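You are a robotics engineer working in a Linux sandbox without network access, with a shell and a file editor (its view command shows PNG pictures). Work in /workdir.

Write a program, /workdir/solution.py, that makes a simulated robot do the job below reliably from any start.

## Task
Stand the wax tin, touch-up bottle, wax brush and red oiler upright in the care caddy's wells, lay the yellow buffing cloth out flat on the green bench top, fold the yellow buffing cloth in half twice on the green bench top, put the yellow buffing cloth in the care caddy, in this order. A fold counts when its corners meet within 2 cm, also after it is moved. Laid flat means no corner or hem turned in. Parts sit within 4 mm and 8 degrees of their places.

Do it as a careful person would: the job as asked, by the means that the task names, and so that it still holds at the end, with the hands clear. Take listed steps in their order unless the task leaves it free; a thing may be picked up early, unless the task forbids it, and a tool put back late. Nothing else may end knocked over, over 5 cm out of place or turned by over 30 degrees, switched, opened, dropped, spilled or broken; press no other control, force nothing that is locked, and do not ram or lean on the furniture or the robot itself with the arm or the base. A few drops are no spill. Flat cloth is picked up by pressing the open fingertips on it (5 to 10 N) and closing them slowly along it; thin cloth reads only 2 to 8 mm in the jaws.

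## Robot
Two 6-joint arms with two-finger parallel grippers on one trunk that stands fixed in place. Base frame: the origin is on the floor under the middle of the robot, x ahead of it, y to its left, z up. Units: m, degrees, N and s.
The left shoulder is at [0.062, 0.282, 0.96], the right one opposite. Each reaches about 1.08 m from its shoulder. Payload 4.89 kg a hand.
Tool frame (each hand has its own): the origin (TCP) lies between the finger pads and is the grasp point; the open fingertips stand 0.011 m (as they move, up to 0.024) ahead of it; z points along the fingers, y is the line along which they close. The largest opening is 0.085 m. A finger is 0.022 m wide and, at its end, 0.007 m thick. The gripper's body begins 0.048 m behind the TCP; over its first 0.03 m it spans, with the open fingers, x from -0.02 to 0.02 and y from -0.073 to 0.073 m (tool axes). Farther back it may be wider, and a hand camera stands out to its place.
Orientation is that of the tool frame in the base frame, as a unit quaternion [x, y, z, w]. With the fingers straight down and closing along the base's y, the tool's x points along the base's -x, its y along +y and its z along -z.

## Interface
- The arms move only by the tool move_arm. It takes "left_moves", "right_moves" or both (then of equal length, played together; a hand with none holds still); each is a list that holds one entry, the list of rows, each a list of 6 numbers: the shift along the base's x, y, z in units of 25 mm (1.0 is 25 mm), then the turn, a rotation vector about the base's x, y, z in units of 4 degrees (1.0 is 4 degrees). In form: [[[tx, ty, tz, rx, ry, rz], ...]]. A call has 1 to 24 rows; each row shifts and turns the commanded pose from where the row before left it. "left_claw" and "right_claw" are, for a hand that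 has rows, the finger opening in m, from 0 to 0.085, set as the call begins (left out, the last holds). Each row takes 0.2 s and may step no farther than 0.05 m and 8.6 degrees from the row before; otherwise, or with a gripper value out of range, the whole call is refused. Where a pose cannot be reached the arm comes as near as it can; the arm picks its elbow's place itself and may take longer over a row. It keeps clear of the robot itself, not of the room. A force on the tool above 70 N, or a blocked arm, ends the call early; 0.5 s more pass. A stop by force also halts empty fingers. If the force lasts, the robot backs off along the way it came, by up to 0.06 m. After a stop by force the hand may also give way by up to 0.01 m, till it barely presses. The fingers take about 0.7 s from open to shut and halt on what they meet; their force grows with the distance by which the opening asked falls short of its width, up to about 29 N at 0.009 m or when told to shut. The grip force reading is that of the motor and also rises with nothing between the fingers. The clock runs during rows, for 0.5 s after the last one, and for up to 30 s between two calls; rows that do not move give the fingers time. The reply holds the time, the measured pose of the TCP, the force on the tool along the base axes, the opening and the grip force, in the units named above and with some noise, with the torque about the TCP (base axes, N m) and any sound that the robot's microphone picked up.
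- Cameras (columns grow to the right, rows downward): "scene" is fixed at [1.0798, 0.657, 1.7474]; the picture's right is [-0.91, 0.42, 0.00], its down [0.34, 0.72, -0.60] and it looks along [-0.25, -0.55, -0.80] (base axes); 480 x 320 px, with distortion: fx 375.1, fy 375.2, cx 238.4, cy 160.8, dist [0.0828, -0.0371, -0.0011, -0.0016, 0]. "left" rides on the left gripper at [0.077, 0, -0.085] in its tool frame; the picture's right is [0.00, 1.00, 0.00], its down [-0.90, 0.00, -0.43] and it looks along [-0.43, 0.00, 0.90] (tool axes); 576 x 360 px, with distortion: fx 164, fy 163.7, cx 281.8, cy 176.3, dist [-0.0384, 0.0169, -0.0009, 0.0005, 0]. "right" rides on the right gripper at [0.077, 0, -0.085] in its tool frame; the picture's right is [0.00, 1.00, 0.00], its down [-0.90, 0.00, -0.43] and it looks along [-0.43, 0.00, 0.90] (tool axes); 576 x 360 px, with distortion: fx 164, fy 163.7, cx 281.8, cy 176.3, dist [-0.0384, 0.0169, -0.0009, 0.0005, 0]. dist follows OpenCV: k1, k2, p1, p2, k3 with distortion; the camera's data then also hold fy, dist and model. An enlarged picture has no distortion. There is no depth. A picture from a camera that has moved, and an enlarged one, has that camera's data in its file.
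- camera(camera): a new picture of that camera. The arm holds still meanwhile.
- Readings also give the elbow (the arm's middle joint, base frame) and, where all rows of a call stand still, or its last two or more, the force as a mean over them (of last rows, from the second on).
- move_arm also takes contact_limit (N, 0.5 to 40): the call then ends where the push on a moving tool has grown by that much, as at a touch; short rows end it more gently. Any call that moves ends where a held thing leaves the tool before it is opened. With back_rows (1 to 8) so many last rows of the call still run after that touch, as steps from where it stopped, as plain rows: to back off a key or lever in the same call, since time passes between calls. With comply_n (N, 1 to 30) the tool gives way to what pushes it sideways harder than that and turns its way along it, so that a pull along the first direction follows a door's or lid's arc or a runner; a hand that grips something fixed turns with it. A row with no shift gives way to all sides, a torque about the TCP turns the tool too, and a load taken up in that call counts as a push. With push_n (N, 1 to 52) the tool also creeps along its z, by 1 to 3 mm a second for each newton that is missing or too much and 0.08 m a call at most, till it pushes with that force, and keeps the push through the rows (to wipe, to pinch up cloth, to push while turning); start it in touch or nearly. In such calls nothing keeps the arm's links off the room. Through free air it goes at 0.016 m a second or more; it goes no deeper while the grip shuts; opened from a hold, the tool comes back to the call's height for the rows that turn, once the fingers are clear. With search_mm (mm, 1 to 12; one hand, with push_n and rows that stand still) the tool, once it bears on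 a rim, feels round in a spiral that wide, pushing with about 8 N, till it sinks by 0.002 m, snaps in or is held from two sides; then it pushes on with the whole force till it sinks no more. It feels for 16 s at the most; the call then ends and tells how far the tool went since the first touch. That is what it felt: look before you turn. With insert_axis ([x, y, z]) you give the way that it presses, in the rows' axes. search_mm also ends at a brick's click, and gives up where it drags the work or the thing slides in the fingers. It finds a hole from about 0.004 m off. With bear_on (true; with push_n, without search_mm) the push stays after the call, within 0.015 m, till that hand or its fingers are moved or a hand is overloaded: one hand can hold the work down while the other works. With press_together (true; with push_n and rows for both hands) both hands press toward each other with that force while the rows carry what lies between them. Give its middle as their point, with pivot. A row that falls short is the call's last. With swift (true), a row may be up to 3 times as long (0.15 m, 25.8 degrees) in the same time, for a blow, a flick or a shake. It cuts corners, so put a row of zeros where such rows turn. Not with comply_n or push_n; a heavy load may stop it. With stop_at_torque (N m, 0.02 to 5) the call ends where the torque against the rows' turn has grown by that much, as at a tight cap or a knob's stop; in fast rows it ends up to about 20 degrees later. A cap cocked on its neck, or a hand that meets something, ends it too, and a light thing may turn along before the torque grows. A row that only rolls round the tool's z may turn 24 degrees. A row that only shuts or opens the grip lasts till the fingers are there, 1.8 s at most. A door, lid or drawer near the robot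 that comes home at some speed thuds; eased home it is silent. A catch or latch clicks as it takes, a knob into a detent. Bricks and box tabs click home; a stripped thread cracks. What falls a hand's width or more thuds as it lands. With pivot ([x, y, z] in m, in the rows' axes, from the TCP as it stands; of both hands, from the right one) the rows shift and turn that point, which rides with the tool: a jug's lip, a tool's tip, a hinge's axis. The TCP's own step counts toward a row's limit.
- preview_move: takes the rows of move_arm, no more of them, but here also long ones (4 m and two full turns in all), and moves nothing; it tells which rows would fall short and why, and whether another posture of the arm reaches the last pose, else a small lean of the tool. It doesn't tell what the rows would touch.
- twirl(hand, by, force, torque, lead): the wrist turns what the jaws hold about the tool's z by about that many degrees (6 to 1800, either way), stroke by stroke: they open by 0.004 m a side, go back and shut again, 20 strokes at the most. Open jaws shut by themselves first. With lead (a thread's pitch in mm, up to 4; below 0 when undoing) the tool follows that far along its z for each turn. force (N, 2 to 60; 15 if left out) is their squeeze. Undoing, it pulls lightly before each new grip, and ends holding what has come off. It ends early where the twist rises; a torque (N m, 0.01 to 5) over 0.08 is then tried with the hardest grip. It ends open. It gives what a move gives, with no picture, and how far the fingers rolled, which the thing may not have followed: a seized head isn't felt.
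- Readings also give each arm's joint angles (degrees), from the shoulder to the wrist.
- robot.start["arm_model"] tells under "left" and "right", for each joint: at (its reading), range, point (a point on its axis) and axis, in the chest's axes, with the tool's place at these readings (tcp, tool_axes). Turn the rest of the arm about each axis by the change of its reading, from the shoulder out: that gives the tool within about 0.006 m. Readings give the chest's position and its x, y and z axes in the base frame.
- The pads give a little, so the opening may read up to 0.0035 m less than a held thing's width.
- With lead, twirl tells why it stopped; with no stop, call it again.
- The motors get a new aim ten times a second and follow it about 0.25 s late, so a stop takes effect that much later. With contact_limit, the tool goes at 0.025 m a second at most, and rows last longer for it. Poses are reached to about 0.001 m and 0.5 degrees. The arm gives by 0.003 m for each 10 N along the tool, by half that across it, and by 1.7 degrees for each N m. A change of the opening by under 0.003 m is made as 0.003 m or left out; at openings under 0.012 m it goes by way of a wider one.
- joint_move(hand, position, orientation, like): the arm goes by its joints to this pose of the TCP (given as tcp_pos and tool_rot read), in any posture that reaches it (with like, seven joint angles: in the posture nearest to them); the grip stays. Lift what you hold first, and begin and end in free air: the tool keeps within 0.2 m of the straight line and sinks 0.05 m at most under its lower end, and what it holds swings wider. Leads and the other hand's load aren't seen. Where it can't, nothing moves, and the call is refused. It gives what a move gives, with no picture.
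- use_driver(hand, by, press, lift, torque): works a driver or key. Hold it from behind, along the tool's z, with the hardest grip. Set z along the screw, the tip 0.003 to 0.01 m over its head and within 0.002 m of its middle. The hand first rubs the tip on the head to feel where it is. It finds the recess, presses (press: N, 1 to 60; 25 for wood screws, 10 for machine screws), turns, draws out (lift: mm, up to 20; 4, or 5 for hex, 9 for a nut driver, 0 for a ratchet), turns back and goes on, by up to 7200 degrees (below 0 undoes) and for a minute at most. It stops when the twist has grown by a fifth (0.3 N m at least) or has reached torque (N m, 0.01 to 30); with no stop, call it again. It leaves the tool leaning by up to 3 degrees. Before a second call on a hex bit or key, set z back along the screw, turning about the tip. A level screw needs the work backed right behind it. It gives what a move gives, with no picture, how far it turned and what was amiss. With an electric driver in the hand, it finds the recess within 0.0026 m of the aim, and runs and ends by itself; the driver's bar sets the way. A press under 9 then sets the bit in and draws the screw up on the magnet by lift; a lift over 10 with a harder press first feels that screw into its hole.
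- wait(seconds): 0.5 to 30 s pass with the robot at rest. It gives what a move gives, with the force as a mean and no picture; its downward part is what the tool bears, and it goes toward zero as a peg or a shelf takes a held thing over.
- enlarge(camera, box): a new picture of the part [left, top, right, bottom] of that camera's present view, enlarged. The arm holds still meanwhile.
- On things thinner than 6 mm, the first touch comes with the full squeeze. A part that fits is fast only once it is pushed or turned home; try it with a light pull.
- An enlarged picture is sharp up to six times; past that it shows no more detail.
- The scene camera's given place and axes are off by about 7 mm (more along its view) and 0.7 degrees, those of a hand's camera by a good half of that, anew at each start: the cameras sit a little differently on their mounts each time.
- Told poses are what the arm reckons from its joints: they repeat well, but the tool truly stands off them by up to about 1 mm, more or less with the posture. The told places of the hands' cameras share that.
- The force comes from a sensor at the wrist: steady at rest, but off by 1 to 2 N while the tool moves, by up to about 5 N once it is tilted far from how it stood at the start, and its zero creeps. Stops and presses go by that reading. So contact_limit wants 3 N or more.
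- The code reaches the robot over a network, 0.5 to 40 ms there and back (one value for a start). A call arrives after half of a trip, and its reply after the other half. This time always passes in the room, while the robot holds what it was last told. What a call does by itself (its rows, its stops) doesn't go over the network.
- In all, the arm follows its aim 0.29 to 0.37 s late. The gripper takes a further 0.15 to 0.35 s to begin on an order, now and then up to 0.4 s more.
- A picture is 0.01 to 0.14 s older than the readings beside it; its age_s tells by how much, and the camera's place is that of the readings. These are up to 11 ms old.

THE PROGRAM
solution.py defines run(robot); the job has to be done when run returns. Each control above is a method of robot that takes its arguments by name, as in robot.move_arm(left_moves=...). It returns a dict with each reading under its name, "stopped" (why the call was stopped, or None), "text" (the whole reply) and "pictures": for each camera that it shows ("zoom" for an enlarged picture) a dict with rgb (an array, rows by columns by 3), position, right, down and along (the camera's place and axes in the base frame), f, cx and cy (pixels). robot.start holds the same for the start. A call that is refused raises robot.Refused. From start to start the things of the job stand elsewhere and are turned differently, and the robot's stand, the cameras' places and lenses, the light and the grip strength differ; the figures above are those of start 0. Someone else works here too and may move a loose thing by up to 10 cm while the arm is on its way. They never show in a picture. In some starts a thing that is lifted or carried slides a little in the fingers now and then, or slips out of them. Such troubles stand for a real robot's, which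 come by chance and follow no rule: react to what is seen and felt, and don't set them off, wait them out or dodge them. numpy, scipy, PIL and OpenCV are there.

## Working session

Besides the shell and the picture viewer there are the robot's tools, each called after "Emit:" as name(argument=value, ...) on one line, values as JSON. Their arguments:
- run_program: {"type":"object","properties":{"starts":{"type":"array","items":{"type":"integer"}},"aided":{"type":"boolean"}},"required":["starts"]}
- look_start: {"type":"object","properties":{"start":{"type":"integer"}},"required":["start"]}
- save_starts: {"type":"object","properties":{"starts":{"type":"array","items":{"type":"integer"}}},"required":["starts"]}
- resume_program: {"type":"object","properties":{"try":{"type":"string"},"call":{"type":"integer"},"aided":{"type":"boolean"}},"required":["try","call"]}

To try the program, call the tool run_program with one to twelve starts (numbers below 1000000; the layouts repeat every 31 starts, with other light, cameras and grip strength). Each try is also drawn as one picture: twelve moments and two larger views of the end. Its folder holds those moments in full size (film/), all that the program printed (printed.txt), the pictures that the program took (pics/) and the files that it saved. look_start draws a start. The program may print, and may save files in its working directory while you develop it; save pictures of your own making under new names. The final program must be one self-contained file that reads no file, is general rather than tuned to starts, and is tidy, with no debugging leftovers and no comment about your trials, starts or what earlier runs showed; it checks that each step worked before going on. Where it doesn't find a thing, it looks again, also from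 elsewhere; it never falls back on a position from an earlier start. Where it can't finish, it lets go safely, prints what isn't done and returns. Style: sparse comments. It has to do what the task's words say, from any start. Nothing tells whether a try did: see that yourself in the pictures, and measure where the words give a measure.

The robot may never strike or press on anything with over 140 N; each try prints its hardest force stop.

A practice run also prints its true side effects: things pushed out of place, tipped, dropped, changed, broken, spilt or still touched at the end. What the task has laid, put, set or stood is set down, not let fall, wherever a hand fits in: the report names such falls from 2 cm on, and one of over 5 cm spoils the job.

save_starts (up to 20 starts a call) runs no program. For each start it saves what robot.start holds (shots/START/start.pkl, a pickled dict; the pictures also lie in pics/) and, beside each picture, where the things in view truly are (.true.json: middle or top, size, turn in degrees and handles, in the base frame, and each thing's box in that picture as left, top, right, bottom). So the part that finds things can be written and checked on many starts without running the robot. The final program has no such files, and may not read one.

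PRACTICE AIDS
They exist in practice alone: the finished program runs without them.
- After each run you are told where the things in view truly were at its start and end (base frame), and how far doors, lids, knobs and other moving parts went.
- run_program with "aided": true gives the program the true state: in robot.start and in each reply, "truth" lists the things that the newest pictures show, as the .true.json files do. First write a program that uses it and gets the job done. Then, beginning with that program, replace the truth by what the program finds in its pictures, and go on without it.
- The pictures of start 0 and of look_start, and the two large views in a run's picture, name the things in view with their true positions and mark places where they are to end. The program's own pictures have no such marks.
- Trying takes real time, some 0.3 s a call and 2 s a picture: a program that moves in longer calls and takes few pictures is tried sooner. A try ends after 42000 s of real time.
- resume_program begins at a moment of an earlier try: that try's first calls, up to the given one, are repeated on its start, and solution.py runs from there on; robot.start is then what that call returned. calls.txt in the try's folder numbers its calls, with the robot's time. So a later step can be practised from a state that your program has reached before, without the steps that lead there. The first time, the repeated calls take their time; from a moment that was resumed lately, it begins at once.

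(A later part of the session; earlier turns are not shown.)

Emit:
run_program(starts=[238,239,240,241,242,243,244,245,246,247,248,249])

```text
start 238: the program ran to its end; ended at 2310 s after 1259 calls; force stops 0; side effects: none; picture: runs/060_start238/film.png
truly, at the start (base frame, m): care caddy middle [0.866, -0.306, 0.753], turned 89.0 degrees; small wax tin middle [0.613, 0.134, 0.76], turned 114.0 degrees; touch-up bottle middle [0.707, -0.128, 0.783], turned 67.0 degrees; wax brush middle [0.638, 0.309, 0.782], turned -77.0 degrees; red oiler middle [0.739, 0.296, 0.782], turned -102.0 degrees; yellow buffing cloth middle [0.89, 0.15, 0.763], its own corners [[0.846, 0.152, 0.741], [0.903, 0.053, 0.743], [0.853, 0.161, 0.768], [0.926, 0.287, 0.741]], 18% lying open; green bench top top [0.92, -0.125, 0.74], turned -90.0 degrees; care caddy top [0.904, -0.306, 0.746], turned 89.0 degrees
truly, at the end (base frame, m): care caddy middle [0.866, -0.306, 0.753], turned 89.0 degrees; small wax tin middle [0.756, -0.378, 0.766], turned 111.0 degrees; touch-up bottle middle [0.756, -0.314, 0.789], turned 121.0 degrees; wax brush middle [0.757, -0.26, 0.787], turned -48.0 degrees; red oiler middle [0.757, -0.213, 0.788], turned 147.0 degrees; yellow buffing cloth middle [0.907, -0.316, 0.749], its own corners [[0.829, -0.236, 0.749], [0.822, -0.237, 0.747], [0.823, -0.245, 0.752], [0.828, -0.238, 0.752]], 26% lying open; green bench top top [0.92, -0.125, 0.74], turned -90.0 degrees; care caddy top [0.904, -0.306, 0.746], turned 89.0 degrees; model drawer middle [0.704, 0.545, 0.765], turned -93.0 degrees; model drawer middle [0.704, 0.675, 0.765], turned -88.0 degrees

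start 239: the program ran to its end; ended at 2084 s after 1129 calls; force stops 0; side effects: none; picture: runs/060_start239/film.png
truly, at the start (base frame, m): care caddy middle [0.93, -0.376, 0.753], turned 9.0 degrees; small wax tin middle [0.853, -0.122, 0.76], turned -27.0 degrees; touch-up bottle middle [0.657, -0.01, 0.783], turned -74.0 degrees; wax brush middle [0.786, -0.008, 0.782], turned -133.0 degrees; red oiler middle [0.798, 0.095, 0.782], turned 92.0 degrees; yellow buffing cloth middle [0.879, 0.166, 0.761], its own corners [[0.815, 0.143, 0.741], [0.896, 0.077, 0.741], [0.837, 0.112, 0.781], [0.906, 0.279, 0.741]], 19% lying open; green bench top top [0.92, -0.125, 0.74], turned -90.0 degrees; care caddy top [0.937, -0.413, 0.746], turned 9.0 degrees
truly, at the end (base frame, m): care caddy middle [0.93, -0.376, 0.753], turned 9.0 degrees; small wax tin middle [0.838, -0.279, 0.766], turned -28.0 degrees; touch-up bottle middle [0.904, -0.269, 0.789], turned -77.0 degrees; wax brush middle [0.956, -0.26, 0.787], turned -132.0 degrees; red oiler middle [1.002, -0.251, 0.788], turned 77.0 degrees; yellow buffing cloth middle [0.936, -0.411, 0.75], its own corners [[0.869, -0.501, 0.749], [0.87, -0.5, 0.75], [0.875, -0.5, 0.752], [0.865, -0.502, 0.747]], 26% lying open; green bench top top [0.92, -0.125, 0.74], turned -90.0 degrees; care caddy top [0.937, -0.413, 0.746], turned 9.0 degrees; model drawer middle [0.704, 0.546, 0.765], turned -93.0 degrees; model drawer middle [0.704, 0.675, 0.765], turned -88.0 degrees

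start 240: the program ran to its end; ended at 844 s after 517 calls; force stops 0; side effects: none; picture: runs/060_start240/film.png
truly, at the start (base frame, m): care caddy middle [0.858, -0.409, 0.753], turned 48.0 degrees; small wax tin middle [0.787, -0.063, 0.76], turned 105.0 degrees; touch-up bottle middle [0.706, 0.361, 0.783], turned -179.0 degrees; wax brush middle [0.747, 0.159, 0.782], turned 96.0 degrees; red oiler middle [0.634, 0.255, 0.782], turned -99.0 degrees; yellow buffing cloth middle [0.881, 0.215, 0.76], its own corners [[0.84, 0.235, 0.741], [0.868, 0.11, 0.741], [0.819, 0.204, 0.769], [0.907, 0.345, 0.741]], 18% lying open; green bench top top [0.92, -0.125, 0.74], turned -90.0 degrees; care caddy top [0.886, -0.434, 0.746], turned 48.0 degrees; model drawer middle [0.704, 0.545, 0.765], turned -93.0 degrees
truly, at the end (base frame, m): care caddy middle [0.858, -0.409, 0.753], turned 48.0 degrees; small wax tin middle [0.725, -0.392, 0.766], turned 99.0 degrees; touch-up bottle middle [0.77, -0.341, 0.789], turned 175.0 degrees; wax brush middle [0.805, -0.303, 0.788], turned 114.0 degrees; red oiler middle [0.836, -0.268, 0.788], turned -109.0 degrees; yellow buffing cloth middle [0.879, -0.438, 0.749], its own corners [[0.86, -0.332, 0.752], [0.87, -0.324, 0.75], [0.868, -0.325, 0.749], [0.868, -0.323, 0.747]], 27% lying open; green bench top top [0.92, -0.125, 0.74], turned -90.0 degrees; care caddy top [0.886, -0.434, 0.746], turned 48.0 degrees; model drawer middle [0.704, 0.545, 0.765], turned -93.0 degrees; model drawer middle [0.704, 0.675, 0.765], turned -88.0 degrees

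start 241: the program ran to its end; ended at 1757 s after 965 calls; force stops 0; side effects: none; picture: runs/060_start241/film.png
truly, at the start (base frame, m): care caddy middle [0.913, -0.2, 0.753], turned -165.0 degrees; small wax tin middle [0.665, 0.113, 0.76], turned 129.0 degrees; touch-up bottle middle [0.67, 0.25, 0.783], turned 52.0 degrees; wax brush middle [0.766, 0.138, 0.782], turned 97.0 degrees; red oiler middle [0.797, 0.246, 0.782], turned -83.0 degrees; yellow buffing cloth middle [0.939, 0.159, 0.767], its own corners [[0.893, 0.172, 0.741], [0.944, 0.061, 0.745], [0.885, 0.148, 0.765], [0.928, 0.244, 0.741]], 15% lying open; green bench top top [0.92, -0.125, 0.74], turned -90.0 degrees; care caddy top [0.904, -0.163, 0.746], turned -165.0 degrees
truly, at the end (base frame, m): care caddy middle [0.913, -0.2, 0.753], turned -165.0 degrees; small wax tin middle [1.013, -0.289, 0.766], turned 127.0 degrees; touch-up bottle middle [0.948, -0.305, 0.789], turned 52.0 degrees; wax brush middle [0.897, -0.318, 0.788], turned 96.0 degrees; red oiler middle [0.852, -0.33, 0.788], turned -120.0 degrees; yellow buffing cloth middle [0.902, -0.165, 0.749], its own corners [[0.805, -0.105, 0.749], [0.812, -0.101, 0.749], [0.812, -0.105, 0.757], [0.802, -0.106, 0.747]], 27% lying open; green bench top top [0.92, -0.125, 0.74], turned -90.0 degrees; care caddy top [0.904, -0.163, 0.746], turned -165.0 degrees; model drawer middle [0.704, 0.545, 0.765], turned -93.0 degrees; model drawer middle [0.704, 0.675, 0.765], turned -88.0 degrees

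start 242: the program ran to its end; ended at 1167 s after 683 calls; force stops 0; side effects: none; picture: runs/060_start242/film.png
truly, at the start (base frame, m): care caddy middle [0.815, -0.224, 0.753], turned 157.0 degrees; small wax tin middle [0.722, 0.184, 0.76], turned -19.0 degrees; touch-up bottle middle [0.665, 0.057, 0.783], turned 21.0 degrees; wax brush middle [0.866, 0.037, 0.782], turned 126.0 degrees; red oiler middle [0.868, 0.089, 0.782], turned -111.0 degrees; yellow buffing cloth middle [0.909, 0.227, 0.765], its own corners [[0.855, 0.21, 0.741], [0.916, 0.138, 0.741], [0.877, 0.209, 0.794], [0.929, 0.373, 0.741]], 19% lying open; green bench top top [0.92, -0.075, 0.74], turned -90.0 degrees; care caddy top [0.83, -0.189, 0.746], turned 157.0 degrees; model drawer middle [0.704, 0.595, 0.765], turned -93.0 degrees; bed slat middle [0.89, 0.538, 0.753], turned -90.0 degrees; bed slat middle [0.89, 0.579, 0.753], turned -90.0 degrees
truly, at the end (base frame, m): care caddy middle [0.813, -0.224, 0.753], turned 157.0 degrees; small wax tin middle [0.839, -0.354, 0.766], turned -28.0 degrees; touch-up bottle middle [0.777, -0.327, 0.789], turned 10.0 degrees; wax brush middle [0.728, -0.307, 0.788], turned 63.0 degrees; red oiler middle [0.686, -0.289, 0.788], turned -125.0 degrees; yellow buffing cloth middle [0.832, -0.195, 0.751], its own corners [[0.723, -0.23, 0.754], [0.725, -0.229, 0.756], [0.726, -0.23, 0.757], [0.738, -0.236, 0.754]], 26% lying open; green bench top top [0.92, -0.075, 0.74], turned -90.0 degrees; care caddy top [0.828, -0.189, 0.746], turned 157.0 degrees; model drawer middle [0.704, 0.595, 0.765], turned -93.0 degrees; model drawer middle [0.704, 0.725, 0.765], turned -88.0 degrees

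start 243: the program ran to its end; ended at 1111 s after 644 calls; force stops 0; side effects: none; picture: runs/060_start243/film.png
truly, at the start (base frame, m): care caddy middle [0.927, -0.242, 0.753], turned -145.0 degrees; small wax tin middle [0.731, 0.22, 0.76], turned -93.0 degrees; touch-up bottle middle [0.748, 0.038, 0.783], turned 25.0 degrees; wax brush middle [0.658, 0.296, 0.782], turned 138.0 degrees; red oiler middle [0.735, 0.118, 0.782], turned 61.0 degrees; yellow buffing cloth middle [0.897, 0.19, 0.764], its own corners [[0.833, 0.183, 0.741], [0.918, 0.088, 0.741], [0.862, 0.189, 0.787], [0.865, 0.264, 0.741]], 16% lying open; green bench top top [0.92, -0.125, 0.74], turned -90.0 degrees; care caddy top [0.906, -0.211, 0.746], turned -145.0 degrees; model drawer middle [0.704, 0.545, 0.765], turned -93.0 degrees
truly, at the end (base frame, m): care caddy middle [0.927, -0.242, 0.753], turned -146.0 degrees; small wax tin middle [1.052, -0.29, 0.766], turned -128.0 degrees; touch-up bottle middle [0.996, -0.329, 0.789], turned -13.0 degrees; wax brush middle [0.952, -0.359, 0.788], turned 112.0 degrees; red oiler middle [0.914, -0.385, 0.788], turned 55.0 degrees; yellow buffing cloth middle [0.906, -0.212, 0.749], its own corners [[0.798, -0.188, 0.753], [0.797, -0.185, 0.752], [0.795, -0.187, 0.749], [0.792, -0.189, 0.747]], 27% lying open; green bench top top [0.92, -0.125, 0.74], turned -90.0 degrees; care caddy top [0.906, -0.211, 0.746], turned -146.0 degrees; model drawer middle [0.704, 0.545, 0.765], turned -93.0 degrees; model drawer middle [0.704, 0.675, 0.765], turned -88.0 degrees

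start 244: the program ran to its end; ended at 1267 s after 696 calls; force stops 0; side effects: none; picture: runs/060_start244/film.png
truly, at the start (base frame, m): care caddy middle [0.806, -0.357, 0.753], turned -104.0 degrees; small wax tin middle [0.822, -0.093, 0.76], turned 13.0 degrees; touch-up bottle middle [0.774, 0.188, 0.783], turned 59.0 degrees; wax brush middle [0.851, 0.023, 0.782], turned -12.0 degrees; red oiler middle [0.894, -0.078, 0.782], turned -155.0 degrees; yellow buffing cloth middle [0.905, 0.187, 0.762], its own corners [[0.848, 0.184, 0.741], [0.898, 0.104, 0.741], [0.845, 0.149, 0.759], [0.899, 0.318, 0.741]], 18% lying open; green bench top top [0.92, -0.125, 0.74], turned -90.0 degrees; care caddy top [0.769, -0.348, 0.746], turned -104.0 degrees; model drawer middle [0.704, 0.545, 0.765], turned -93.0 degrees; bed slat middle [0.89, 0.488, 0.753], turned -90.0 degrees; bed slat middle [0.89, 0.529, 0.753], turned -90.0 degrees
truly, at the end (base frame, m): care caddy middle [0.806, -0.357, 0.753], turned -104.0 degrees; small wax tin middle [0.931, -0.31, 0.766], turned 8.0 degrees; touch-up bottle middle [0.915, -0.375, 0.789], turned 71.0 degrees; wax brush middle [0.902, -0.427, 0.788], turned 18.0 degrees; red oiler middle [0.892, -0.471, 0.788], turned -121.0 degrees; yellow buffing cloth middle [0.768, -0.349, 0.749], its own corners [[0.676, -0.404, 0.754], [0.669, -0.399, 0.75], [0.668, -0.403, 0.749], [0.667, -0.409, 0.747]], 27% lying open; green bench top top [0.92, -0.125, 0.74], turned -90.0 degrees; care caddy top [0.769, -0.348, 0.746], turned -104.0 degrees; model drawer middle [0.704, 0.545, 0.765], turned -93.0 degrees; model drawer middle [0.704, 0.675, 0.765], turned -88.0 degrees

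start 245: the program did not end by itself; ended at 7 s after 10 calls; force stops 0; side effects: none; picture: runs/060_start245/film.png
truly, at the start (base frame, m): care caddy middle [0.889, -0.24, 0.753], turned -41.0 degrees; small wax tin middle [0.748, 0.093, 0.76], turned 116.0 degrees; touch-up bottle middle [0.726, 0.216, 0.783], turned -99.0 degrees; wax brush middle [0.633, 0.047, 0.782], turned 17.0 degrees; red oiler middle [0.722, 0.01, 0.782], turned -148.0 degrees; yellow buffing cloth middle [0.858, 0.183, 0.763], its own corners [[0.796, 0.191, 0.741], [0.819, 0.065, 0.741], [0.789, 0.155, 0.765], [0.873, 0.263, 0.741]], 19% lying open; green bench top top [0.92, -0.125, 0.74], turned -90.0 degrees; care caddy top [0.865, -0.269, 0.746], turned -41.0 degrees; model drawer middle [0.704, 0.545, 0.765], turned -93.0 degrees; bed slat middle [0.89, 0.488, 0.753], turned -90.0 degrees; bed slat middle [0.89, 0.529, 0.753], turned -90.0 degrees; bed slat middle [0.89, 0.57, 0.753], turned -90.0 degrees; model drawer middle [0.704, 0.675, 0.765], turned -88.0 degrees; slat rest middle [0.89, 0.59, 0.745], turned -90.0 degrees; bed slat middle [0.89, 0.611, 0.753], turned -90.0 degrees; bed slat middle [0.89, 0.652, 0.753], turned -90.0 degrees
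truly, at the end (base frame, m): care caddy middle [0.889, -0.24, 0.753], turned -41.0 degrees; small wax tin middle [0.748, 0.093, 0.76], turned 116.0 degrees; touch-up bottle middle [0.726, 0.216, 0.783], turned -99.0 degrees; wax brush middle [0.633, 0.047, 0.782], turned 17.0 degrees; red oiler middle [0.722, 0.01, 0.782], turned -148.0 degrees; yellow buffing cloth middle [0.858, 0.183, 0.763], its own corners [[0.796, 0.191, 0.741], [0.819, 0.065, 0.741], [0.789, 0.155, 0.765], [0.873, 0.263, 0.741]], 19% lying open; green bench top top [0.92, -0.125, 0.74], turned -90.0 degrees; care caddy top [0.865, -0.269, 0.746], turned -41.0 degrees; model drawer middle [0.704, 0.545, 0.765], turned -93.0 degrees; bed slat middle [0.89, 0.488, 0.753], turned -90.0 degrees; bed slat middle [0.89, 0.529, 0.753], turned -90.0 degrees; bed slat middle [0.89, 0.57, 0.753], turned -90.0 degrees; model drawer middle [0.704, 0.675, 0.765], turned -88.0 degrees; slat rest middle [0.89, 0.59, 0.745], turned -90.0 degrees; bed slat middle [0.89, 0.611, 0.753], turned -90.0 degrees; bed slat middle [0.89, 0.652, 0.753], turned -90.0 degrees

start 246: the program ran to its end; ended at 4174 s after 2220 calls; force stops 0; side effects: none; picture: runs/060_start246/film.png
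truly, at the start (base frame, m): care caddy middle [0.904, -0.241, 0.753], turned -97.0 degrees; small wax tin middle [0.812, -0.055, 0.76], turned -9.0 degrees; touch-up bottle middle [0.754, 0.195, 0.783], turned 133.0 degrees; wax brush middle [0.833, 0.262, 0.782], turned 75.0 degrees; red oiler middle [0.736, 0.06, 0.782], turned -143.0 degrees; yellow buffing cloth middle [0.961, 0.194, 0.763], its own corners [[0.91, 0.17, 0.741], [1.007, 0.081, 0.744], [0.921, 0.134, 0.773], [0.95, 0.251, 0.741]], 18% lying open; green bench top top [0.97, -0.125, 0.74], turned -90.0 degrees; care caddy top [0.866, -0.236, 0.746], turned -97.0 degrees
truly, at the end (base frame, m): care caddy middle [0.904, -0.241, 0.753], turned -97.0 degrees; small wax tin middle [1.023, -0.179, 0.766], turned -10.0 degrees; touch-up bottle middle [1.014, -0.246, 0.789], turned 152.0 degrees; wax brush middle [1.009, -0.297, 0.788], turned 91.0 degrees; red oiler middle [1.003, -0.345, 0.788], turned 143.0 degrees; yellow buffing cloth middle [0.773, 0.103, 0.742], its own corners [[0.713, -0.073, 0.741], [0.703, 0.251, 0.761], [0.69, 0.276, 0.743], [0.693, -0.055, 0.75]], 50% lying open; green bench top top [0.97, -0.125, 0.74], turned -90.0 degrees; care caddy top [0.866, -0.236, 0.746], turned -97.0 degrees; model drawer middle [0.754, 0.546, 0.765], turned -93.0 degrees; model drawer middle [0.754, 0.675, 0.765], turned -88.0 degrees
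Stopped because the cloth does not lie as it should. Not done: folding the cloth and putting it in the caddy.

start 247: the program did not end by itself; ended at 7 s after 10 calls; force stops 0; side effects: none; picture: runs/060_start247/film.png
truly, at the start (base frame, m): care caddy middle [0.829, -0.332, 0.753], turned -29.0 degrees; small wax tin middle [0.846, -0.087, 0.76], turned 117.0 degrees; touch-up bottle middle [0.795, 0.013, 0.783], turned 115.0 degrees; wax brush middle [0.709, 0.055, 0.782], turned 119.0 degrees; red oiler middle [0.771, 0.176, 0.782], turned 118.0 degrees; yellow buffing cloth middle [0.887, 0.212, 0.758], its own corners [[0.822, 0.218, 0.741], [0.869, 0.118, 0.741], [0.891, 0.209, 0.777], [0.896, 0.335, 0.76]], 22% lying open; green bench top top [0.92, -0.125, 0.74], turned -90.0 degrees; care caddy top [0.81, -0.365, 0.746], turned -29.0 degrees; model drawer middle [0.704, 0.545, 0.765], turned -93.0 degrees; bed slat middle [0.89, 0.488, 0.753], turned -90.0 degrees; bed slat middle [0.89, 0.529, 0.753], turned -90.0 degrees; bed slat middle [0.89, 0.57, 0.753], turned -90.0 degrees
truly, at the end (base frame, m): care caddy middle [0.829, -0.332, 0.753], turned -29.0 degrees; small wax tin middle [0.846, -0.087, 0.76], turned 117.0 degrees; touch-up bottle middle [0.795, 0.013, 0.783], turned 115.0 degrees; wax brush middle [0.709, 0.055, 0.782], turned 119.0 degrees; red oiler middle [0.771, 0.176, 0.782], turned 118.0 degrees; yellow buffing cloth middle [0.887, 0.212, 0.758], its own corners [[0.822, 0.218, 0.741], [0.869, 0.118, 0.741], [0.891, 0.209, 0.777], [0.896, 0.335, 0.76]], 22% lying open; green bench top top [0.92, -0.125, 0.74], turned -90.0 degrees; care caddy top [0.81, -0.365, 0.746], turned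 -29.0 degrees; model drawer middle [0.704, 0.545, 0.765], turned -93.0 degrees; bed slat middle [0.89, 0.488, 0.753], turned -90.0 degrees; bed slat middle [0.89, 0.529, 0.753], turned -90.0 degrees; bed slat middle [0.89, 0.57, 0.753], turned -90.0 degrees; model drawer middle [0.704, 0.675, 0.765], turned -88.0 degrees

start 248: the program did not end by itself; ended at 1 s after 2 calls; force stops 0; side effects: none; picture: runs/060_start248/film.png
truly, at the start (base frame, m): care caddy middle [0.886, -0.219, 0.753], turned 78.0 degrees; small wax tin middle [0.764, -0.012, 0.76], turned 125.0 degrees; touch-up bottle middle [0.763, 0.406, 0.783], turned -152.0 degrees; wax brush middle [0.685, 0.385, 0.782], turned -161.0 degrees; red oiler middle [0.689, 0.136, 0.782], turned -166.0 degrees; yellow buffing cloth middle [0.849, 0.241, 0.761], its own corners [[0.796, 0.24, 0.741], [0.845, 0.138, 0.742], [0.79, 0.226, 0.768], [0.847, 0.356, 0.741]], 17% lying open; green bench top top [0.92, -0.025, 0.74], turned -90.0 degrees; care caddy top [0.923, -0.227, 0.746], turned 78.0 degrees
truly, at the end (base frame, m): care caddy middle [0.886, -0.219, 0.753], turned 78.0 degrees; small wax tin middle [0.764, -0.012, 0.76], turned 125.0 degrees; touch-up bottle middle [0.763, 0.406, 0.783], turned -152.0 degrees; wax brush middle [0.685, 0.385, 0.782], turned -161.0 degrees; red oiler middle [0.689, 0.136, 0.782], turned -166.0 degrees; yellow buffing cloth middle [0.849, 0.241, 0.761], its own corners [[0.796, 0.24, 0.741], [0.845, 0.138, 0.742], [0.79, 0.226, 0.768], [0.847, 0.356, 0.741]], 17% lying open; green bench top top [0.92, -0.025, 0.74], turned -90.0 degrees; care caddy top [0.923, -0.227, 0.746], turned 78.0 degrees

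start 249: the program ran to its end; ended at 3867 s after 2091 calls; force stops 0; side effects: none; picture: runs/060_start249/film.png
truly, at the start (base frame, m): care caddy middle [0.899, -0.243, 0.753], turned -41.0 degrees; small wax tin middle [0.706, 0.372, 0.76], turned -111.0 degrees; touch-up bottle middle [0.931, 0.128, 0.783], turned -175.0 degrees; wax brush middle [0.674, 0.093, 0.782], turned -123.0 degrees; red oiler middle [0.726, 0.442, 0.782], turned -68.0 degrees; yellow buffing cloth middle [0.917, 0.307, 0.764], its own corners [[0.859, 0.296, 0.741], [0.928, 0.248, 0.741], [0.883, 0.258, 0.755], [0.86, 0.393, 0.741]], 16% lying open; green bench top top [0.92, -0.025, 0.74], turned -90.0 degrees; care caddy top [0.874, -0.271, 0.746], turned -41.0 degrees; model drawer middle [0.704, 0.645, 0.765], turned -93.0 degrees; bed slat middle [0.89, 0.588, 0.753], turned -90.0 degrees; bed slat middle [0.89, 0.629, 0.753], turned -90.0 degrees; bed slat middle [0.89, 0.67, 0.753], turned -90.0 degrees
truly, at the end (base frame, m): care caddy middle [0.899, -0.243, 0.753], turned -41.0 degrees; small wax tin middle [0.916, -0.11, 0.766], turned -142.0 degrees; touch-up bottle middle [0.964, -0.155, 0.789], turned 136.0 degrees; wax brush middle [1.005, -0.19, 0.788], turned -128.0 degrees; red oiler middle [1.039, -0.22, 0.788], turned -90.0 degrees; yellow buffing cloth middle [0.872, -0.276, 0.749], its own corners [[0.765, -0.283, 0.752], [0.757, -0.281, 0.747], [0.76, -0.281, 0.749], [0.76, -0.277, 0.751]], 27% lying open; green bench top top [0.92, -0.025, 0.74], turned -90.0 degrees; care caddy top [0.874, -0.271, 0.746], turned -41.0 degrees; model drawer middle [0.704, 0.645, 0.765], turned -93.0 degrees
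```

```bash
cd /workdir; for s in 245 247 248; do echo == $s; ls runs/060_start$s; cat runs/060_start$s/printed.txt | tail -20; cut -c1-200 runs/060_start$s/calls.txt | tail -4; done; cat src/c_view.py
```

```text
== 245
calls.txt
film
film.png
pics
printed.txt
solution.py
7 5.5 s move_arm
8 5.5 s enlarge
9 7.0 s move_arm
10 7.0 s enlarge
== 247
calls.txt
film
film.png
pics
printed.txt
solution.py
7 5.6 s move_arm
8 5.7 s enlarge
9 7.1 s move_arm
10 7.2 s enlarge
== 248
calls.txt
film
film.png
pics
printed.txt
solution.py
1 1.4 s move_arm
2 1.4 s enlarge


# ---------------------------------------------------------------- pictures

COLOURS = {
    'green': ((0, 0, -.1), (.09, .09, .9)),
    'wood': ((.35, -.03, .4), (.07, .07, .9)),
    'yellow': ((.42, -.68, 0), (.13, .25, .9)),
    'red': ((1.15, 0, -.4), (.4, .12, .9)),
    'white': ((.23, .13, .5), (.09, .07, .7)),
    'navy': ((.03, .36, -.5), (.12, .13, .7)),
    'lid': ((.53, -.06, -.2), (.07, .06, .7)),
    'brown': ((.53, -.18, -.65), (.16, .08, .7)),
    'gold': ((.38, -.78, -.4), (.22, .3, .7)),
    'tan': ((.35, -.12, .3), (.06, .06, .9)),
}


class View:
    """A picture with its camera model."""

    def __init__(self, data, green=0.):
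        self.rgb, self.green, self.hidden = data['rgb'], green, False
        self.pos = np.array(data['position'], float)
        self.axes = np.array([data['right'], data['down'], data['along']], float)
        self.focal = vec(data['f'], data.get('fy', data['f']))
        self.centre = vec(data['cx'], data['cy'])
        self.dist = np.array(data.get('dist', np.zeros(5)), float)
        self.size = np.array(self.rgb.shape[1::-1])

    def corrected(self, mount):
        """Apply a mounting error, given as shift and turn in the camera's own axes."""
        self.pos = self.pos + mount[:3] @ self.axes
        self.axes = Rotation.from_rotvec(mount[3:]).as_matrix().T @ self.axes
        return self

    def px(self, points):
        c = (points - self.pos) @ self.axes.T
        depth = np.maximum(c[..., 2], 1e-3)
        x, y = np.clip(c[..., 0] / depth, -3, 3), np.clip(c[..., 1] / depth, -3, 3)
        k1, k2, p1, p2, _ = self.dist
        rr = np.minimum(x * x + y * y, 2 * ((self.size / self.focal / 2) ** 2).sum())
        gain = 1 + rr * (k1 + rr * k2)
        uv = np.stack([x * gain + 2 * p1 * x * y + p2 * (rr + 2 * x * x),
                       y * gain + 2 * p2 * x * y + p1 * (rr + 2 * y * y)], -1)
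        return np.where(c[..., 2:] > 1e-3, uv * self.focal + self.centre, -1e4)

    def ray(self, uv):
        K = np.array([[self.focal[0], 0, self.centre[0]], [0, self.focal[1], self.centre[1]], [0, 0, 1]])
        xy = cv2.undistortPoints(np.asarray(uv, float).reshape(-1, 1, 2), K, self.dist)[:, 0]
        return unit(np.c_[xy, np.ones(len(xy))] @ self.axes)

    def on(self, uv, z):
        d = self.ray(uv)
        return self.pos + d * (z - self.pos[2]) / np.minimum(d[:, 2:], -0.05)

    def logs(self, blur=1.):
        return np.log(cv2.GaussianBlur(self.rgb.astype(np.float32), (0, 0), blur) + 4)

    def tints(self, blur=1.):
        """Log red/green, log blue/green and log brightness, less those of the bench top."""
        return (self.logs(blur) @ vec((1, 0, 1 / 3), (-1, -1, 1 / 3), (0, 1, 1 / 3)) - self.green).astype(np.float32)

    def match(self, colour):
        mean, spread = COLOURS[colour]
        return np.exp(-.5 * (((self.tints() - mean) / spread) ** 2).sum(-1)).astype(np.float32)

    def shows(self, points):
        uv = self.px(points)
        return np.all((uv > 1) & (uv < self.size - 2), -1)


def sample(image, uv, outside=0.):
    """Bilinear lookup of an image at an array of pixel positions."""
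    flat = uv.reshape(-1, 2).astype(np.float32)
    padded = np.resize(flat, (-(-len(flat) // 1024), 1024, 2))
    values = cv2.remap(image, padded, None, cv2.INTER_LINEAR, borderValue=(outside,) * 4)
    return values.reshape(-1, *image.shape[2:])[:len(flat)].reshape(uv.shape[:-1] + image.shape[2:])


def segment(a, b, n):
    return np.asarray(a) + np.linspace(0.1, 0.9, n)[:, None] * (np.asarray(b) - a)


def image_normals(view, points, tangents):
    t = unit(view.px(points + 1e-4 * tangents) - view.px(points))
    return np.stack([t[:, 1], -t[:, 0]], -1)


def pad_edges(opening):
    """Points and tangents on the outline of both finger pads, in tool axes, dark side to the left."""
    y, z = opening / 2, tip(opening)
    x = .0095
    corners = np.array([(x, y + .0065, z - .004), (x, y + .0065, z), (x, y, z), (-x, y, z), (-x, y, z - .035)])
    points, tangents = [], []
    for s in (1, -1):
        for a, b, n in zip(corners * (1, s, 1), corners[1:] * (1, s, 1), (2, 12, 16, 12)):
            points.append(segment(a, b, n))
            tangents.append(np.tile(unit(b - a) * s, (n, 1)))
    return np.vstack(points), np.vstack(tangents)


def mount_error(view, pose, opening):
    """Find how a hand camera really sits from where it shows the open finger pads."""
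    p, R = pose
    points, tangents = pad_edges(opening)
    points = p + points @ R.T
    inward = image_normals(view, points, tangents @ R.T) * view.focal[0] / 164
    shifts = grid(span(.012, .00075), span(.012, .00075), span(.024, .001)).reshape(-1, 3)
    uv, grey = view.px(points - (shifts @ view.axes)[:, None]), view.logs(2).mean(2)
    inside, outside = sample(grey, uv + 1.5 * inward, 9.), sample(grey, uv - 1.5 * inward)
    contrast = np.clip(outside - inside, 0, .5) * np.minimum(np.exp(np.percentile(grey, 25) - inside), 1)
    error = np.r_[shifts[np.argmax((contrast.reshape(len(shifts), 6, -1).mean(2) + .05).prod(1))], 0]

    def pixels(error):
        return copy(view).corrected(np.insert(error, 3, (0, 0))).px(points)

    def misses(error, edges):
        return ((pixels(error) - edges) * unit(inward)).sum(1)

    grey = cv2.GaussianBlur(view.rgb.astype(np.float32).mean(2), (0, 0), 1)
    for reach in (2, 1):
        probes = pixels(error) + span(reach, .05)[:, None, None] * inward
        steps = sample(grey, probes - .4 * inward) - sample(grey, probes + .4 * inward)
        edges = probes[steps.argmax(0), range(len(points))]
        error = least_squares(misses, error, x_scale=.001, loss='cauchy', f_scale=.7, args=[edges]).x
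    return np.insert(error, 3, (0, 0))
```

```bash
cd /workdir; free -g; cat /sys/fs/cgroup/memory.max /sys/fs/cgroup/memory.events 2>/dev/null; ls runs/060_start248/pics runs/060_start245/pics; ls dev/*.py | tr '\n' ' '; cat dev/sm3.sh; cat dev/mk2.py | head -30
```

```text
               total        used        free      shared  buff/cache   available
Mem:               3           0           3           0           0           3
Swap:              0           0           0
runs/060_start245/pics:
000_left.json
000_left.png
000_right.json
000_right.png
000_scene.json
000_scene.png
002_zoom.json
002_zoom.png
004_zoom.json
004_zoom.png
006_zoom.json
006_zoom.png
009_zoom.json
009_zoom.png
011_zoom.json
011_zoom.png

runs/060_start248/pics:
000_left.json
000_left.png
000_right.json
000_right.png
000_scene.json
000_scene.png
002_zoom.json
002_zoom.png
dev/aided_items.py dev/air0.py dev/att.py dev/cal3.py dev/calall.py dev/calmove.py dev/calview.py dev/cloth0.py dev/creep.py dev/data.py dev/devlib.py dev/e1.py dev/e2.py dev/e3.py dev/e34.py dev/e35.py dev/e36.py dev/e37.py dev/e38.py dev/e4.py dev/e5.py dev/e6.py dev/e7.py dev/ed.py dev/ends.py dev/final_057.py dev/force.py dev/gaps.py dev/gapstat.py dev/guard.py dev/guard2.py dev/h_cloth_v1.py dev/h_cloth_v2.py dev/h_cloth_v3.py dev/h_cloth_v4.py dev/hemstat.py dev/i_fold_v1.py dev/i_fold_v2.py dev/i_fold_v3.py dev/i_fold_v4.py dev/i_fold_v5.py dev/i_fold_v6.py dev/lastz.py dev/lay.py dev/lay2.py dev/lib0.py dev/lib0r.py dev/lib1.py dev/mk1.py dev/mk2.py dev/mk3.py dev/mk4.py dev/mk5.py dev/mk9.py dev/mock.py dev/mont.py dev/olditems.py dev/overview.py dev/pick.py dev/r233.py dev/r233b.py dev/r233c.py dev/rough.py dev/rounds.py dev/scenes.py dev/steps.py dev/stubs.py dev/sv.py dev/t1.py dev/t10.py dev/t11.py dev/t12.py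 dev/t13.py dev/t14.py dev/t15.py dev/t16.py dev/t17.py dev/t18.py dev/t19.py dev/t2.py dev/t20.py dev/t21.py dev/t22.py dev/t23.py dev/t24.py dev/t25.py dev/t26.py dev/t3.py dev/t30.py dev/t31.py dev/t32.py dev/t33.py dev/t34.py dev/t35.py dev/t36.py dev/t37.py dev/t38.py dev/t39.py dev/t4.py dev/t40.py dev/t41.py dev/t42.py dev/t43.py dev/t44.py dev/t45.py dev/t46.py dev/t47.py dev/t48.py dev/t49.py dev/t5.py dev/t6.py dev/t7.py dev/t8.py dev/t9.py dev/util.py dev/x1.py dev/x10.py dev/x11.py dev/x12.py dev/x13.py dev/x14.py dev/x15.py dev/x16.py dev/x17.py dev/x18.py dev/x19.py dev/x2.py dev/x20.py dev/x21.py dev/x22.py dev/x23.py dev/x24.py dev/x25.py dev/x3.py dev/x4.py dev/x5.py dev/x6.py dev/x7.py dev/x8.py dev/x8lib.py dev/x9.py cd /workdir; h=$1; shift; for s in $@; do echo "$s $(python3 -W ignore dev/mock.py $s /workdir/dev/$h 2>&1| tail -2 | tr '\n' ' ') $(grep -E '^(TROUBLE|Trouble|[A-Za-z]*Error|<run|   fold|   tray|STOWED)' /tmp/mock/log.txt | cut -c1-130 | tr '\n' ' ')"; done 2>&1 | cut -c1-520
_rel=release
def release(rig,name,hand,foot):
    t=true(rig,name); t['centre']=[*foot[:2],0]; t['foot_top_z']=[foot[2],0]; _rel(rig,name,hand,foot)
_take=take
def take(rig,name,plan):
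    m.wide=2*ITEMS[name].radius-.001; _take(rig,name,plan)
def save(*a,**k): pass
```

```bash
cd /workdir; cat src/a_base.py src/e_see.py
```

```text
"""Fill the care caddy: stand four items in its wells, then spread, fold and stow the cloth."""
from collections import namedtuple
from contextlib import suppress
from copy import copy
from itertools import product

import cv2
import numpy as np
from scipy.ndimage import gaussian_filter1d, minimum_filter1d
from scipy.optimize import least_squares
from scipy.spatial.transform import Rotation

BENCH_Z = 0.74
RIM_Z, FLOOR_Z = BENCH_Z + 0.026, BENCH_Z + 0.006
UP = np.array([0., 0., 1.])
SIDE = {'left': 1, 'right': -1}
OTHER = {'left': 'right', 'right': 'left'}


class Trouble(Exception):
    """A step did not go as planned."""


class Hemmed(Trouble):
    """There is no room to take an item."""


# ---------------------------------------------------------------- geometry

def vec(*a):
    return np.array(a, float)


def norm(v):
    return np.linalg.norm(v, axis=-1)


def unit(v):
    return v / (norm(v)[..., None] + 1e-12)


def heading(deg):
    a = np.radians(deg)
    return np.stack([np.cos(a), np.sin(a), 0 * a], -1)


def azimuth(v):
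    return float(np.degrees(np.arctan2(v[1], v[0])))


def angle(a, b):
    return np.degrees(np.arccos(np.clip((unit(a) * unit(b)).sum(-1), -1, 1)))


def wrap(a, period=360.):
    return (a + period / 2) % period - period / 2


def turn(axis, deg):
    return Rotation.from_rotvec(unit(axis) * np.radians(deg)).as_matrix()


def above(p, height):
    return vec(p[0], p[1], BENCH_Z + height)


def grid(*axes):
    return np.stack(np.meshgrid(*axes, indexing='ij'), -1)


def span(reach, step):
    n = int(round(reach / step))
    return np.arange(-n, n + 1) * step


def cube(centre, *half):
    return centre + grid(*[(-h, h) for h in half]).reshape(-1, len(half))


def tool(yaw=0., lean=0., toward=None):
    """Fingers down with the camera behind heading yaw, then leant to point toward a heading."""
    toward = yaw if toward is None else toward
    return turn(heading(toward - 90), lean) @ turn(UP, yaw) @ np.diag([-1., 1., -1.])


# ---------------------------------------------------------------- finding things

# outlines from foot to top: height and radius in mm, and the colour from there on
SHAPES = {
    'wax tin': ((6, 28, 'brown'), (29, 28, None), (41, 28, 'white'), (41, 23, 'lid'), (41, 0, None)),
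    'touch-up bottle': ((1, 18, 'white'), (21, 18, 'navy'), (56, 18, 'white'), (65, 14.5, None), (68, 11.3, 'navy'),
                        (86, 11.3, 'navy'), (86, 0, None)),
    'wax brush': ((1, 13, 'brown'), (22, 13, 'brown'), (34, 10.5, 'brown'), (45, 12, 'gold'), (58, 11.7, 'tan'),
                  (76, 13.5, 'tan'), (83, 9, 'tan'), (83, 0, None)),
    'red oiler': ((1, 11, 'red'), (46, 11, 'red'), (53, 7, 'white'), (61, 7, 'white'), (63, 2.5, 'white'), (84, 1.5, None)),
}


def climb(score, start, step, rounds):
    """Search ever finer grids round the best point so far; gives the point and its score."""
    offsets = grid(*[span(2, 1) if s else [0] for s in step]).reshape(-1, len(step)) * step
    for k in range(rounds):
        values = score(start + offsets / 2 ** k)
        start = start + offsets[np.argmax(values)] / 2 ** k
    return start, values.max()


def hidden(world, view, name, middle):
    """The pixels in which other items stand before an item with a given middle."""
    mask = np.zeros(view.size[::-1], np.uint8)
    for other, foot in world.feet.items():
        if other != name and world.axes[other] is UP and norm((foot - view.pos)[:2]) < norm((middle - view.pos)[:2]):
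            rings = [foot + (z * UP + (r + 1) * heading(np.arange(0, 360, 30))) / 1000 for z, r, _ in SHAPES[other]]
            for pair in zip(rings, rings[1:]):
                uv = view.px(np.vstack(pair))
                if uv.min() > -1e4:
                    cv2.fillConvexPoly(mask, cv2.convexHull(uv.astype(np.int32)), 1)
    return mask > 0


def likeness(view, name, fine):
    """A function that tells how much the picture looks like an item with given feet and axes."""
    images = {colour: np.where(view.hidden, np.float32(.4), view.match(colour)) for _, _, colour in SHAPES[name] if colour}
    around = np.radians(np.arange(0, 360, 45 / fine))[:, None]
    along = (np.arange(2 * fine) + .5)[:, None, None] / (2 * fine)

    def score(feet, axes, floor):
        feet, axes = feet[:, None, None], np.broadcast_to(axes, feet.shape)[:, None, None]
        side = unit(np.cross(axes, view.pos - feet))
        out = np.cos(around) * np.cross(side, axes) + np.sin(around) * side
        total = weights = 1e-9
        for (z0, r0, colour), (z1, r1, _) in zip(SHAPES[name], SHAPES[name][1:]):
            if colour:
                radius, centre = (r0 + along * (r1 - r0)) / 1000, feet + (z0 + along * (z1 - z0)) * axes / 1000
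                P = centre + radius * out
                facing = ((out * (z1 - z0) + axes * (r0 - r1)) * unit(view.pos - P)).sum(-1)
                seen = np.maximum(facing, 0) * radius[..., 0] * view.shows(P) * (P[..., 2] > np.reshape(floor, (-1, 1, 1)))
                share = (seen * sample(images[colour], view.px(P))).sum((1, 2)) / (seen.sum((1, 2)) + 1e-9)
                beside = sample(images[colour], view.px(centre + (radius + .0015) * side * vec([1], [-1]))).mean((1, 2))
                weight = seen.mean((1, 2)) ** .7
                total += weight * np.log(share * (1 - .7 * beside * (z1 - z0 > 8)) + .1)
                weights += weight
        return np.where(weights > 1e-6, np.exp(total / weights) - .1, 0)

    return score


def bench_green(view):
    points = grid(np.arange(.66, 1.2, .01), np.arange(-.45, .35, .01), [BENCH_Z]).reshape(-1, 3)
    tints = sample(view.tints() + view.green, view.px(points[view.shows(points)]))
    return np.median(tints[norm((tints - np.median(tints, 0))[:, :2]) < .1], 0)


def seen_as(views, colour, points):
    """How well each picture shows a colour at the points; nan where it doesn't show them."""
    return np.array([np.where(view.shows(points), sample(view.match(colour), view.px(points)), np.nan) for view in views])


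def find_bench(world, views):
    x, y = np.arange(.45, .95, .001), np.arange(-.3, .7, .001)
    green = np.nan_to_num(np.fmax.reduce(seen_as(views, 'green', grid(x, y, [BENCH_Z])[:, :, 0])))
    world.front = x[np.argmax(gaussian_filter1d(green[:, y < .3].mean(1), 3, order=1))]
    world.left = y[np.argmin(gaussian_filter1d(green[x > world.front].mean(0), 3, order=1))]
    world.back, world.right = world.front + BENCH_SIZE[0], world.left - BENCH_SIZE[1]
    return np.median(green[x > world.front][:, y < world.left]) > .5


def caddy_edges():
    """Points on the caddy's outline, then on the rims of its hollows, and the way off the wood at each."""
    points, outward = [], []
    for middle, half, sign in ((vec(0, 0), CADDY_HALF, 1), (vec(0, TRAY_ROW), vec(TRAY_HALF, TRAY_HALF), -1)):
        for normal in heading(vec(0, 90, 180, 270))[:, :2]:
            points.append(middle + half * (normal + span(.96, .08)[:, None] * normal[::-1]))
            outward.append(np.tile(sign * normal, (len(points[-1]), 1)))
    for item in ITEMS.values():
        outward.append(-heading(np.arange(0, 360, 20))[:, :2])
        points.append((item.well, WELL_ROW) - item.bore * outward[-1])
    return np.vstack(points), np.vstack(outward)


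def caddy_points(caddies, local, z):
    """Base-frame places of points in the caddy's axes, for each of several poses."""
    x, y, yaw = caddies.T[:, :, None]
    return np.stack([x, y, 0 * x], -1) + local[:, :1] * heading(yaw) + local[:, 1:] * heading(yaw + 90) + np.c_[z] * UP


def fit_caddy(view, caddy, focus=None):
    """Lay the caddy's edges on those of the picture, above all the ones near a focus."""
    local, outward = caddy_edges()
    outer = (np.abs(local) - CADDY_HALF).max(1) > -.001
    outward = caddy_points(caddy[None] * (0, 0, 1), outward, 0)[0]
    facing = (outward * (view.pos - caddy_points(caddy[None], local, 0)[0])).sum(1) > 0
    z = np.where(outer & facing, BENCH_Z, RIM_Z) - .002  # edges show a little low
    points = caddy_points(caddy[None], local, z)[0]
    normals = image_normals(view, points, np.cross(outward, UP))
    weights = view.shows(points) * (1. if focus is None else .1 + np.exp(-norm(points - focus) / .06))
    channels = np.where(outer[:, None], (2.5, 0, 0), (0, 0, 1.5))
    pixels = view.focal[0] / norm(points - view.pos)[:, None]
    for blur, step in ((.003, .005), (.001, .0012), (.0003, .0004)):
        image = view.tints(max(.6 * blur * np.median(pixels), .6))
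        across = normals * np.maximum(blur * pixels, 1.2)

        def contrast(caddies):
            uv = view.px(caddy_points(caddies, local, z))
            steps = ((sample(image, uv - across, np.nan) - sample(image, uv + across, np.nan)) * channels).sum(-1)
            return np.nan_to_num(steps / (abs(steps) + .5)) @ weights / (weights.sum() + 1e-9)

        caddy, score = climb(contrast, caddy, vec(step, step, 400 * step), 2)
    return caddy, score


def find_caddy(world, views):
    x, y = np.arange(world.front, world.back, .005), np.arange(world.right, world.left - .02, .005)
    points = grid(x, y, [RIM_Z - .008])[:, :, 0]
    wood = np.nan_to_num(seen_as(views, 'wood', points) - seen_as(views, 'green', points))
    wood = np.average(wood, 0, [norm(points - view.pos) ** -6 for view in views]).astype(np.float32)
    offsets, best = grid(*[span(.22, .005)] * 2), (-np.inf,)
    for yaw in range(0, 180, 3):
        beyond = (np.abs(offsets @ np.c_[heading(yaw), heading(yaw + 90)][:2]) - CADDY_HALF).max(-1)
        stencil = ((beyond < 0) - 1. * ((beyond > 0) & (beyond < .03))).astype(np.float32)
        fit = cv2.filter2D(wood, -1, stencil, borderType=cv2.BORDER_CONSTANT)
        i, j = np.unravel_index(np.argmax(fit), fit.shape)
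        best = max(best, (fit[i, j], x[i], y[j], yaw))
    rough = vec(*best[1:])
    view = min(views, key=lambda view: norm(view.pos[:2] - rough[:2]))
    caddy, score = max((fit_caddy(view, rough + (0, 0, half)) for half in (0, 180)), key=lambda fit: fit[1])
    note('   caddy', caddy.round(4), round(score, 2))  #DEV
    if score > .3:
        world.place_caddy(caddy)
    return score > .3


def ground(world, name, points):
    """The height at which an item would stand at each point."""
    sunk = (world.tray_distance(points) < 0) | (norm((points - well(world, name))[..., :2]) < .005)
    return np.where(world.caddy_distance(points) > 0, BENCH_Z, np.where(sunk, FLOOR_Z, RIM_Z))


def agreement(views, name, fine):
    """The same as likeness for several pictures, of which the nearer count more."""
    scores = [likeness(view, name, fine) for view in views]

    def score(feet, axes, floor):
        middles = feet + .03 * axes
        weights = np.array([view.shows(middles) / norm(middles - view.pos) ** 2 for view in views])
        return (weights * [score(feet, axes, floor) for score in scores]).sum(0) / (weights.sum(0) + 1e-9)

    return score


def search_standing(world, views, name, feet, fine):
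    """The best of some places for a standing item, refined: its score, foot and axis."""
    likely = agreement(views, name, fine)

    def score(feet):
        feet[:, 2] = ground(world, name, feet)
        home = norm(feet - well(world, name)) < .005
        odds = np.where(home | (world.caddy_distance(feet) > ITEMS[name].radius / 2), 1, .7)
        return odds * likely(feet, UP, np.where(home, RIM_Z, BENCH_Z))

    foot, value = climb(score, feet[np.argmax(score(feet))], vec(.002, .002, 0), 4)
    foot[2] = ground(world, name, foot)
    return value, foot, UP


def search_lying(world, views, name, guesses, fine):
    """The same for an item that lies, or leans in its well; a guess is the x and y of its middle, its heading and its pitch."""
    radius, half = ITEMS[name].radius, ITEMS[name].height / 2
    likely = agreement(views, name, fine)

    def placed(guesses):
        pitch, middles = np.radians(np.minimum(guesses[:, 3:], 75)), guesses[:, :3] * (1, 1, 0)
        axes = np.cos(pitch) * heading(guesses[:, 2]) + np.sin(pitch) * UP
        middles[:, 2] = ground(world, name, middles - np.sign(pitch) * half * axes) + radius + half * abs(axes[:, 2])
        feet = middles - half * axes
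        leaning = (guesses[:, 3] > 25) & (norm((feet - well(world, name))[:, :2]) < .012)
        feet[leaning, 2] = RIM_Z - .005
        return feet, axes, leaning

    def score(guesses):
        feet, axes, leaning = placed(guesses)
        return likely(feet, axes, leaning * RIM_Z) * np.where(leaning, .9, 1 - abs(guesses[:, 3]) / 200)

    guess, value = climb(score, guesses[np.argmax(score(guesses))], vec(.003, .003, 6, 6), 3)
    return (value, *np.concatenate(placed(guess[None])[:2]))


def find_items(world, views):
    world.feet, world.axes, world.posts = {}, {}, {}
    for name in world.seated:
        world.place(name, well(world, name))

    def places(name, step, height):
        points = world.raster(step, [BENCH_Z]).reshape(-1, 3)
        points = points[(np.fmax.reduce(seen_as(views, 'green', points + height * UP)) < .4) & (points[:, 1] > world.right + .025)]
        return points[distance_to_posts(world, points, name) > ITEMS[name].radius - .004]

    for name in ('red oiler', 'touch-up bottle', 'wax tin', 'wax brush'):
        if name in world.seated:
            continue
        found = search_standing(world, views, name, np.vstack([places(name, .005, .03), well(world, name)]), 1)
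        note('   item', name, found[1].round(4), round(found[0], 2), off_truth(None, name, *found[1:]))  #DEV
        if found[0] < .45:
            guesses = [(x, y, course, 0) for x, y, _ in places(name, .01, ITEMS[name].radius) for course in range(0, 360, 20)]
            half = ITEMS[name].height / 2
            guesses += [(*(well(world, name) + half * np.cos(np.radians(pitch)) * heading(course))[:2], course, pitch)
                        for course in range(0, 360, 15) for pitch in range(35, 80, 10)]
            lying = search_lying(world, views, name, np.array(guesses), 1)
            note('   lying', name, lying[1].round(4), lying[2].round(2), round(lying[0], 2), off_truth(None, name, *lying[1:]))  #DEV
            found = max(found, lying, key=lambda place: place[0])
        if found[0] > .2:
            world.place(name, *found[1:])
    points = world.raster(.015, BENCH_Z + np.arange(.005, .07, .01))
    tops = np.where(np.fmin.reduce(seen_as(views, 'yellow', points)) > .3, points[..., 2], 0).max(-1)
    heap = (tops > 0) & (distance_to_posts(world, points[:, :, 0], None) > .006)
    world.posts['cloth'] = [(x, y, .01, top) for (x, y, _), top in zip(points[heap, 0], tops[heap])]


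def look_over(rig):
    """Look over the bench with both hands, each time from other places, and find the caddy; gives the pictures."""
    world = rig.world
    rig.rise(SIDE, .14)
    for _ in range(3):
        world.surveys += 1
        middle = vec(.78, 0, 1.06) + .03 * heading(137 * world.surveys)
        views = []
        for offsets in ({'right': -.26, 'left': .26}, {'left': .46, 'right': 0}):
            for hand, y in offsets.items():
                rig.reach(hand, (middle + (0, y, 0), tool(0, 8)), .085)
            for hand, y in offsets.items():
                views.append(rig.picture(hand, cube(above(middle + (.1, y, 0), .02), .31, .32, 0)))
                rig.green[hand] = views[-1].green = bench_green(views[-1])
                save('survey', rig, views[-1], hand=hand)  #DEV
        if find_bench(world, views) and find_caddy(world, views):
            return views
    raise Trouble('the bench and the caddy are not to be seen')


def look_at_item(rig, hand, name, within):
    """Take a close look to place an item exactly; it has to be where it is thought to be."""
    world, foot, axis = rig.world, rig.world.feet[name], rig.world.axes[name]
    middle = foot + axis * ITEMS[name].height / 2
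    view = rig.picture(hand, cube(middle, *np.maximum(abs(middle - foot), ITEMS[name].radius) + (.02, .02, 0)))
    view.hidden = hidden(world, view, name, middle)
    around = grid(span(.016, .004), span(.016, .004), [0]).reshape(-1, 3)
    if axis is UP:
        score, found, axis = search_standing(world, [view], name, foot + around, 3)
    else:
        guesses = [(x, y, azimuth(axis), 90 - angle(axis, UP)) for x, y, _ in middle + around]
        score, found, axis = search_lying(world, [view], name, np.array(guesses), 2)
    save('item', rig, view, hand=hand, name=name, guess=foot)  #DEV
    note('   look', name, ((found - foot) * 1000).round(1), round(score, 2), off_truth(rig, name, found, axis))  #DEV
    if score < .3 or norm(found - foot) > within:
        raise Trouble(f'the {name} is not where it was')
    world.place(name, found, axis)


def look_at_caddy(rig, hand, name):
    """Take a close look to place the caddy exactly, above all the well for an item."""
    world = rig.world
    view = rig.picture(hand, caddy_points(world.caddy[None], cube(vec(0, 0), .125, .165), RIM_Z)[0])
    caddy, score = fit_caddy(view, world.caddy, well(world, name) + (RIM_Z - FLOOR_Z) * UP)
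    save('caddy', rig, view, hand=hand, guess=world.caddy)  #DEV
    note('   caddy', ((caddy - world.caddy) * (1000, 1000, 1)).round(1), round(score, 2))  #DEV
    if score < .13:
        raise Trouble('the caddy is not where it was')
    world.place_caddy(world.caddy + (caddy - world.caddy) * np.interp(score, (.13, .25), (0, 1)))
```

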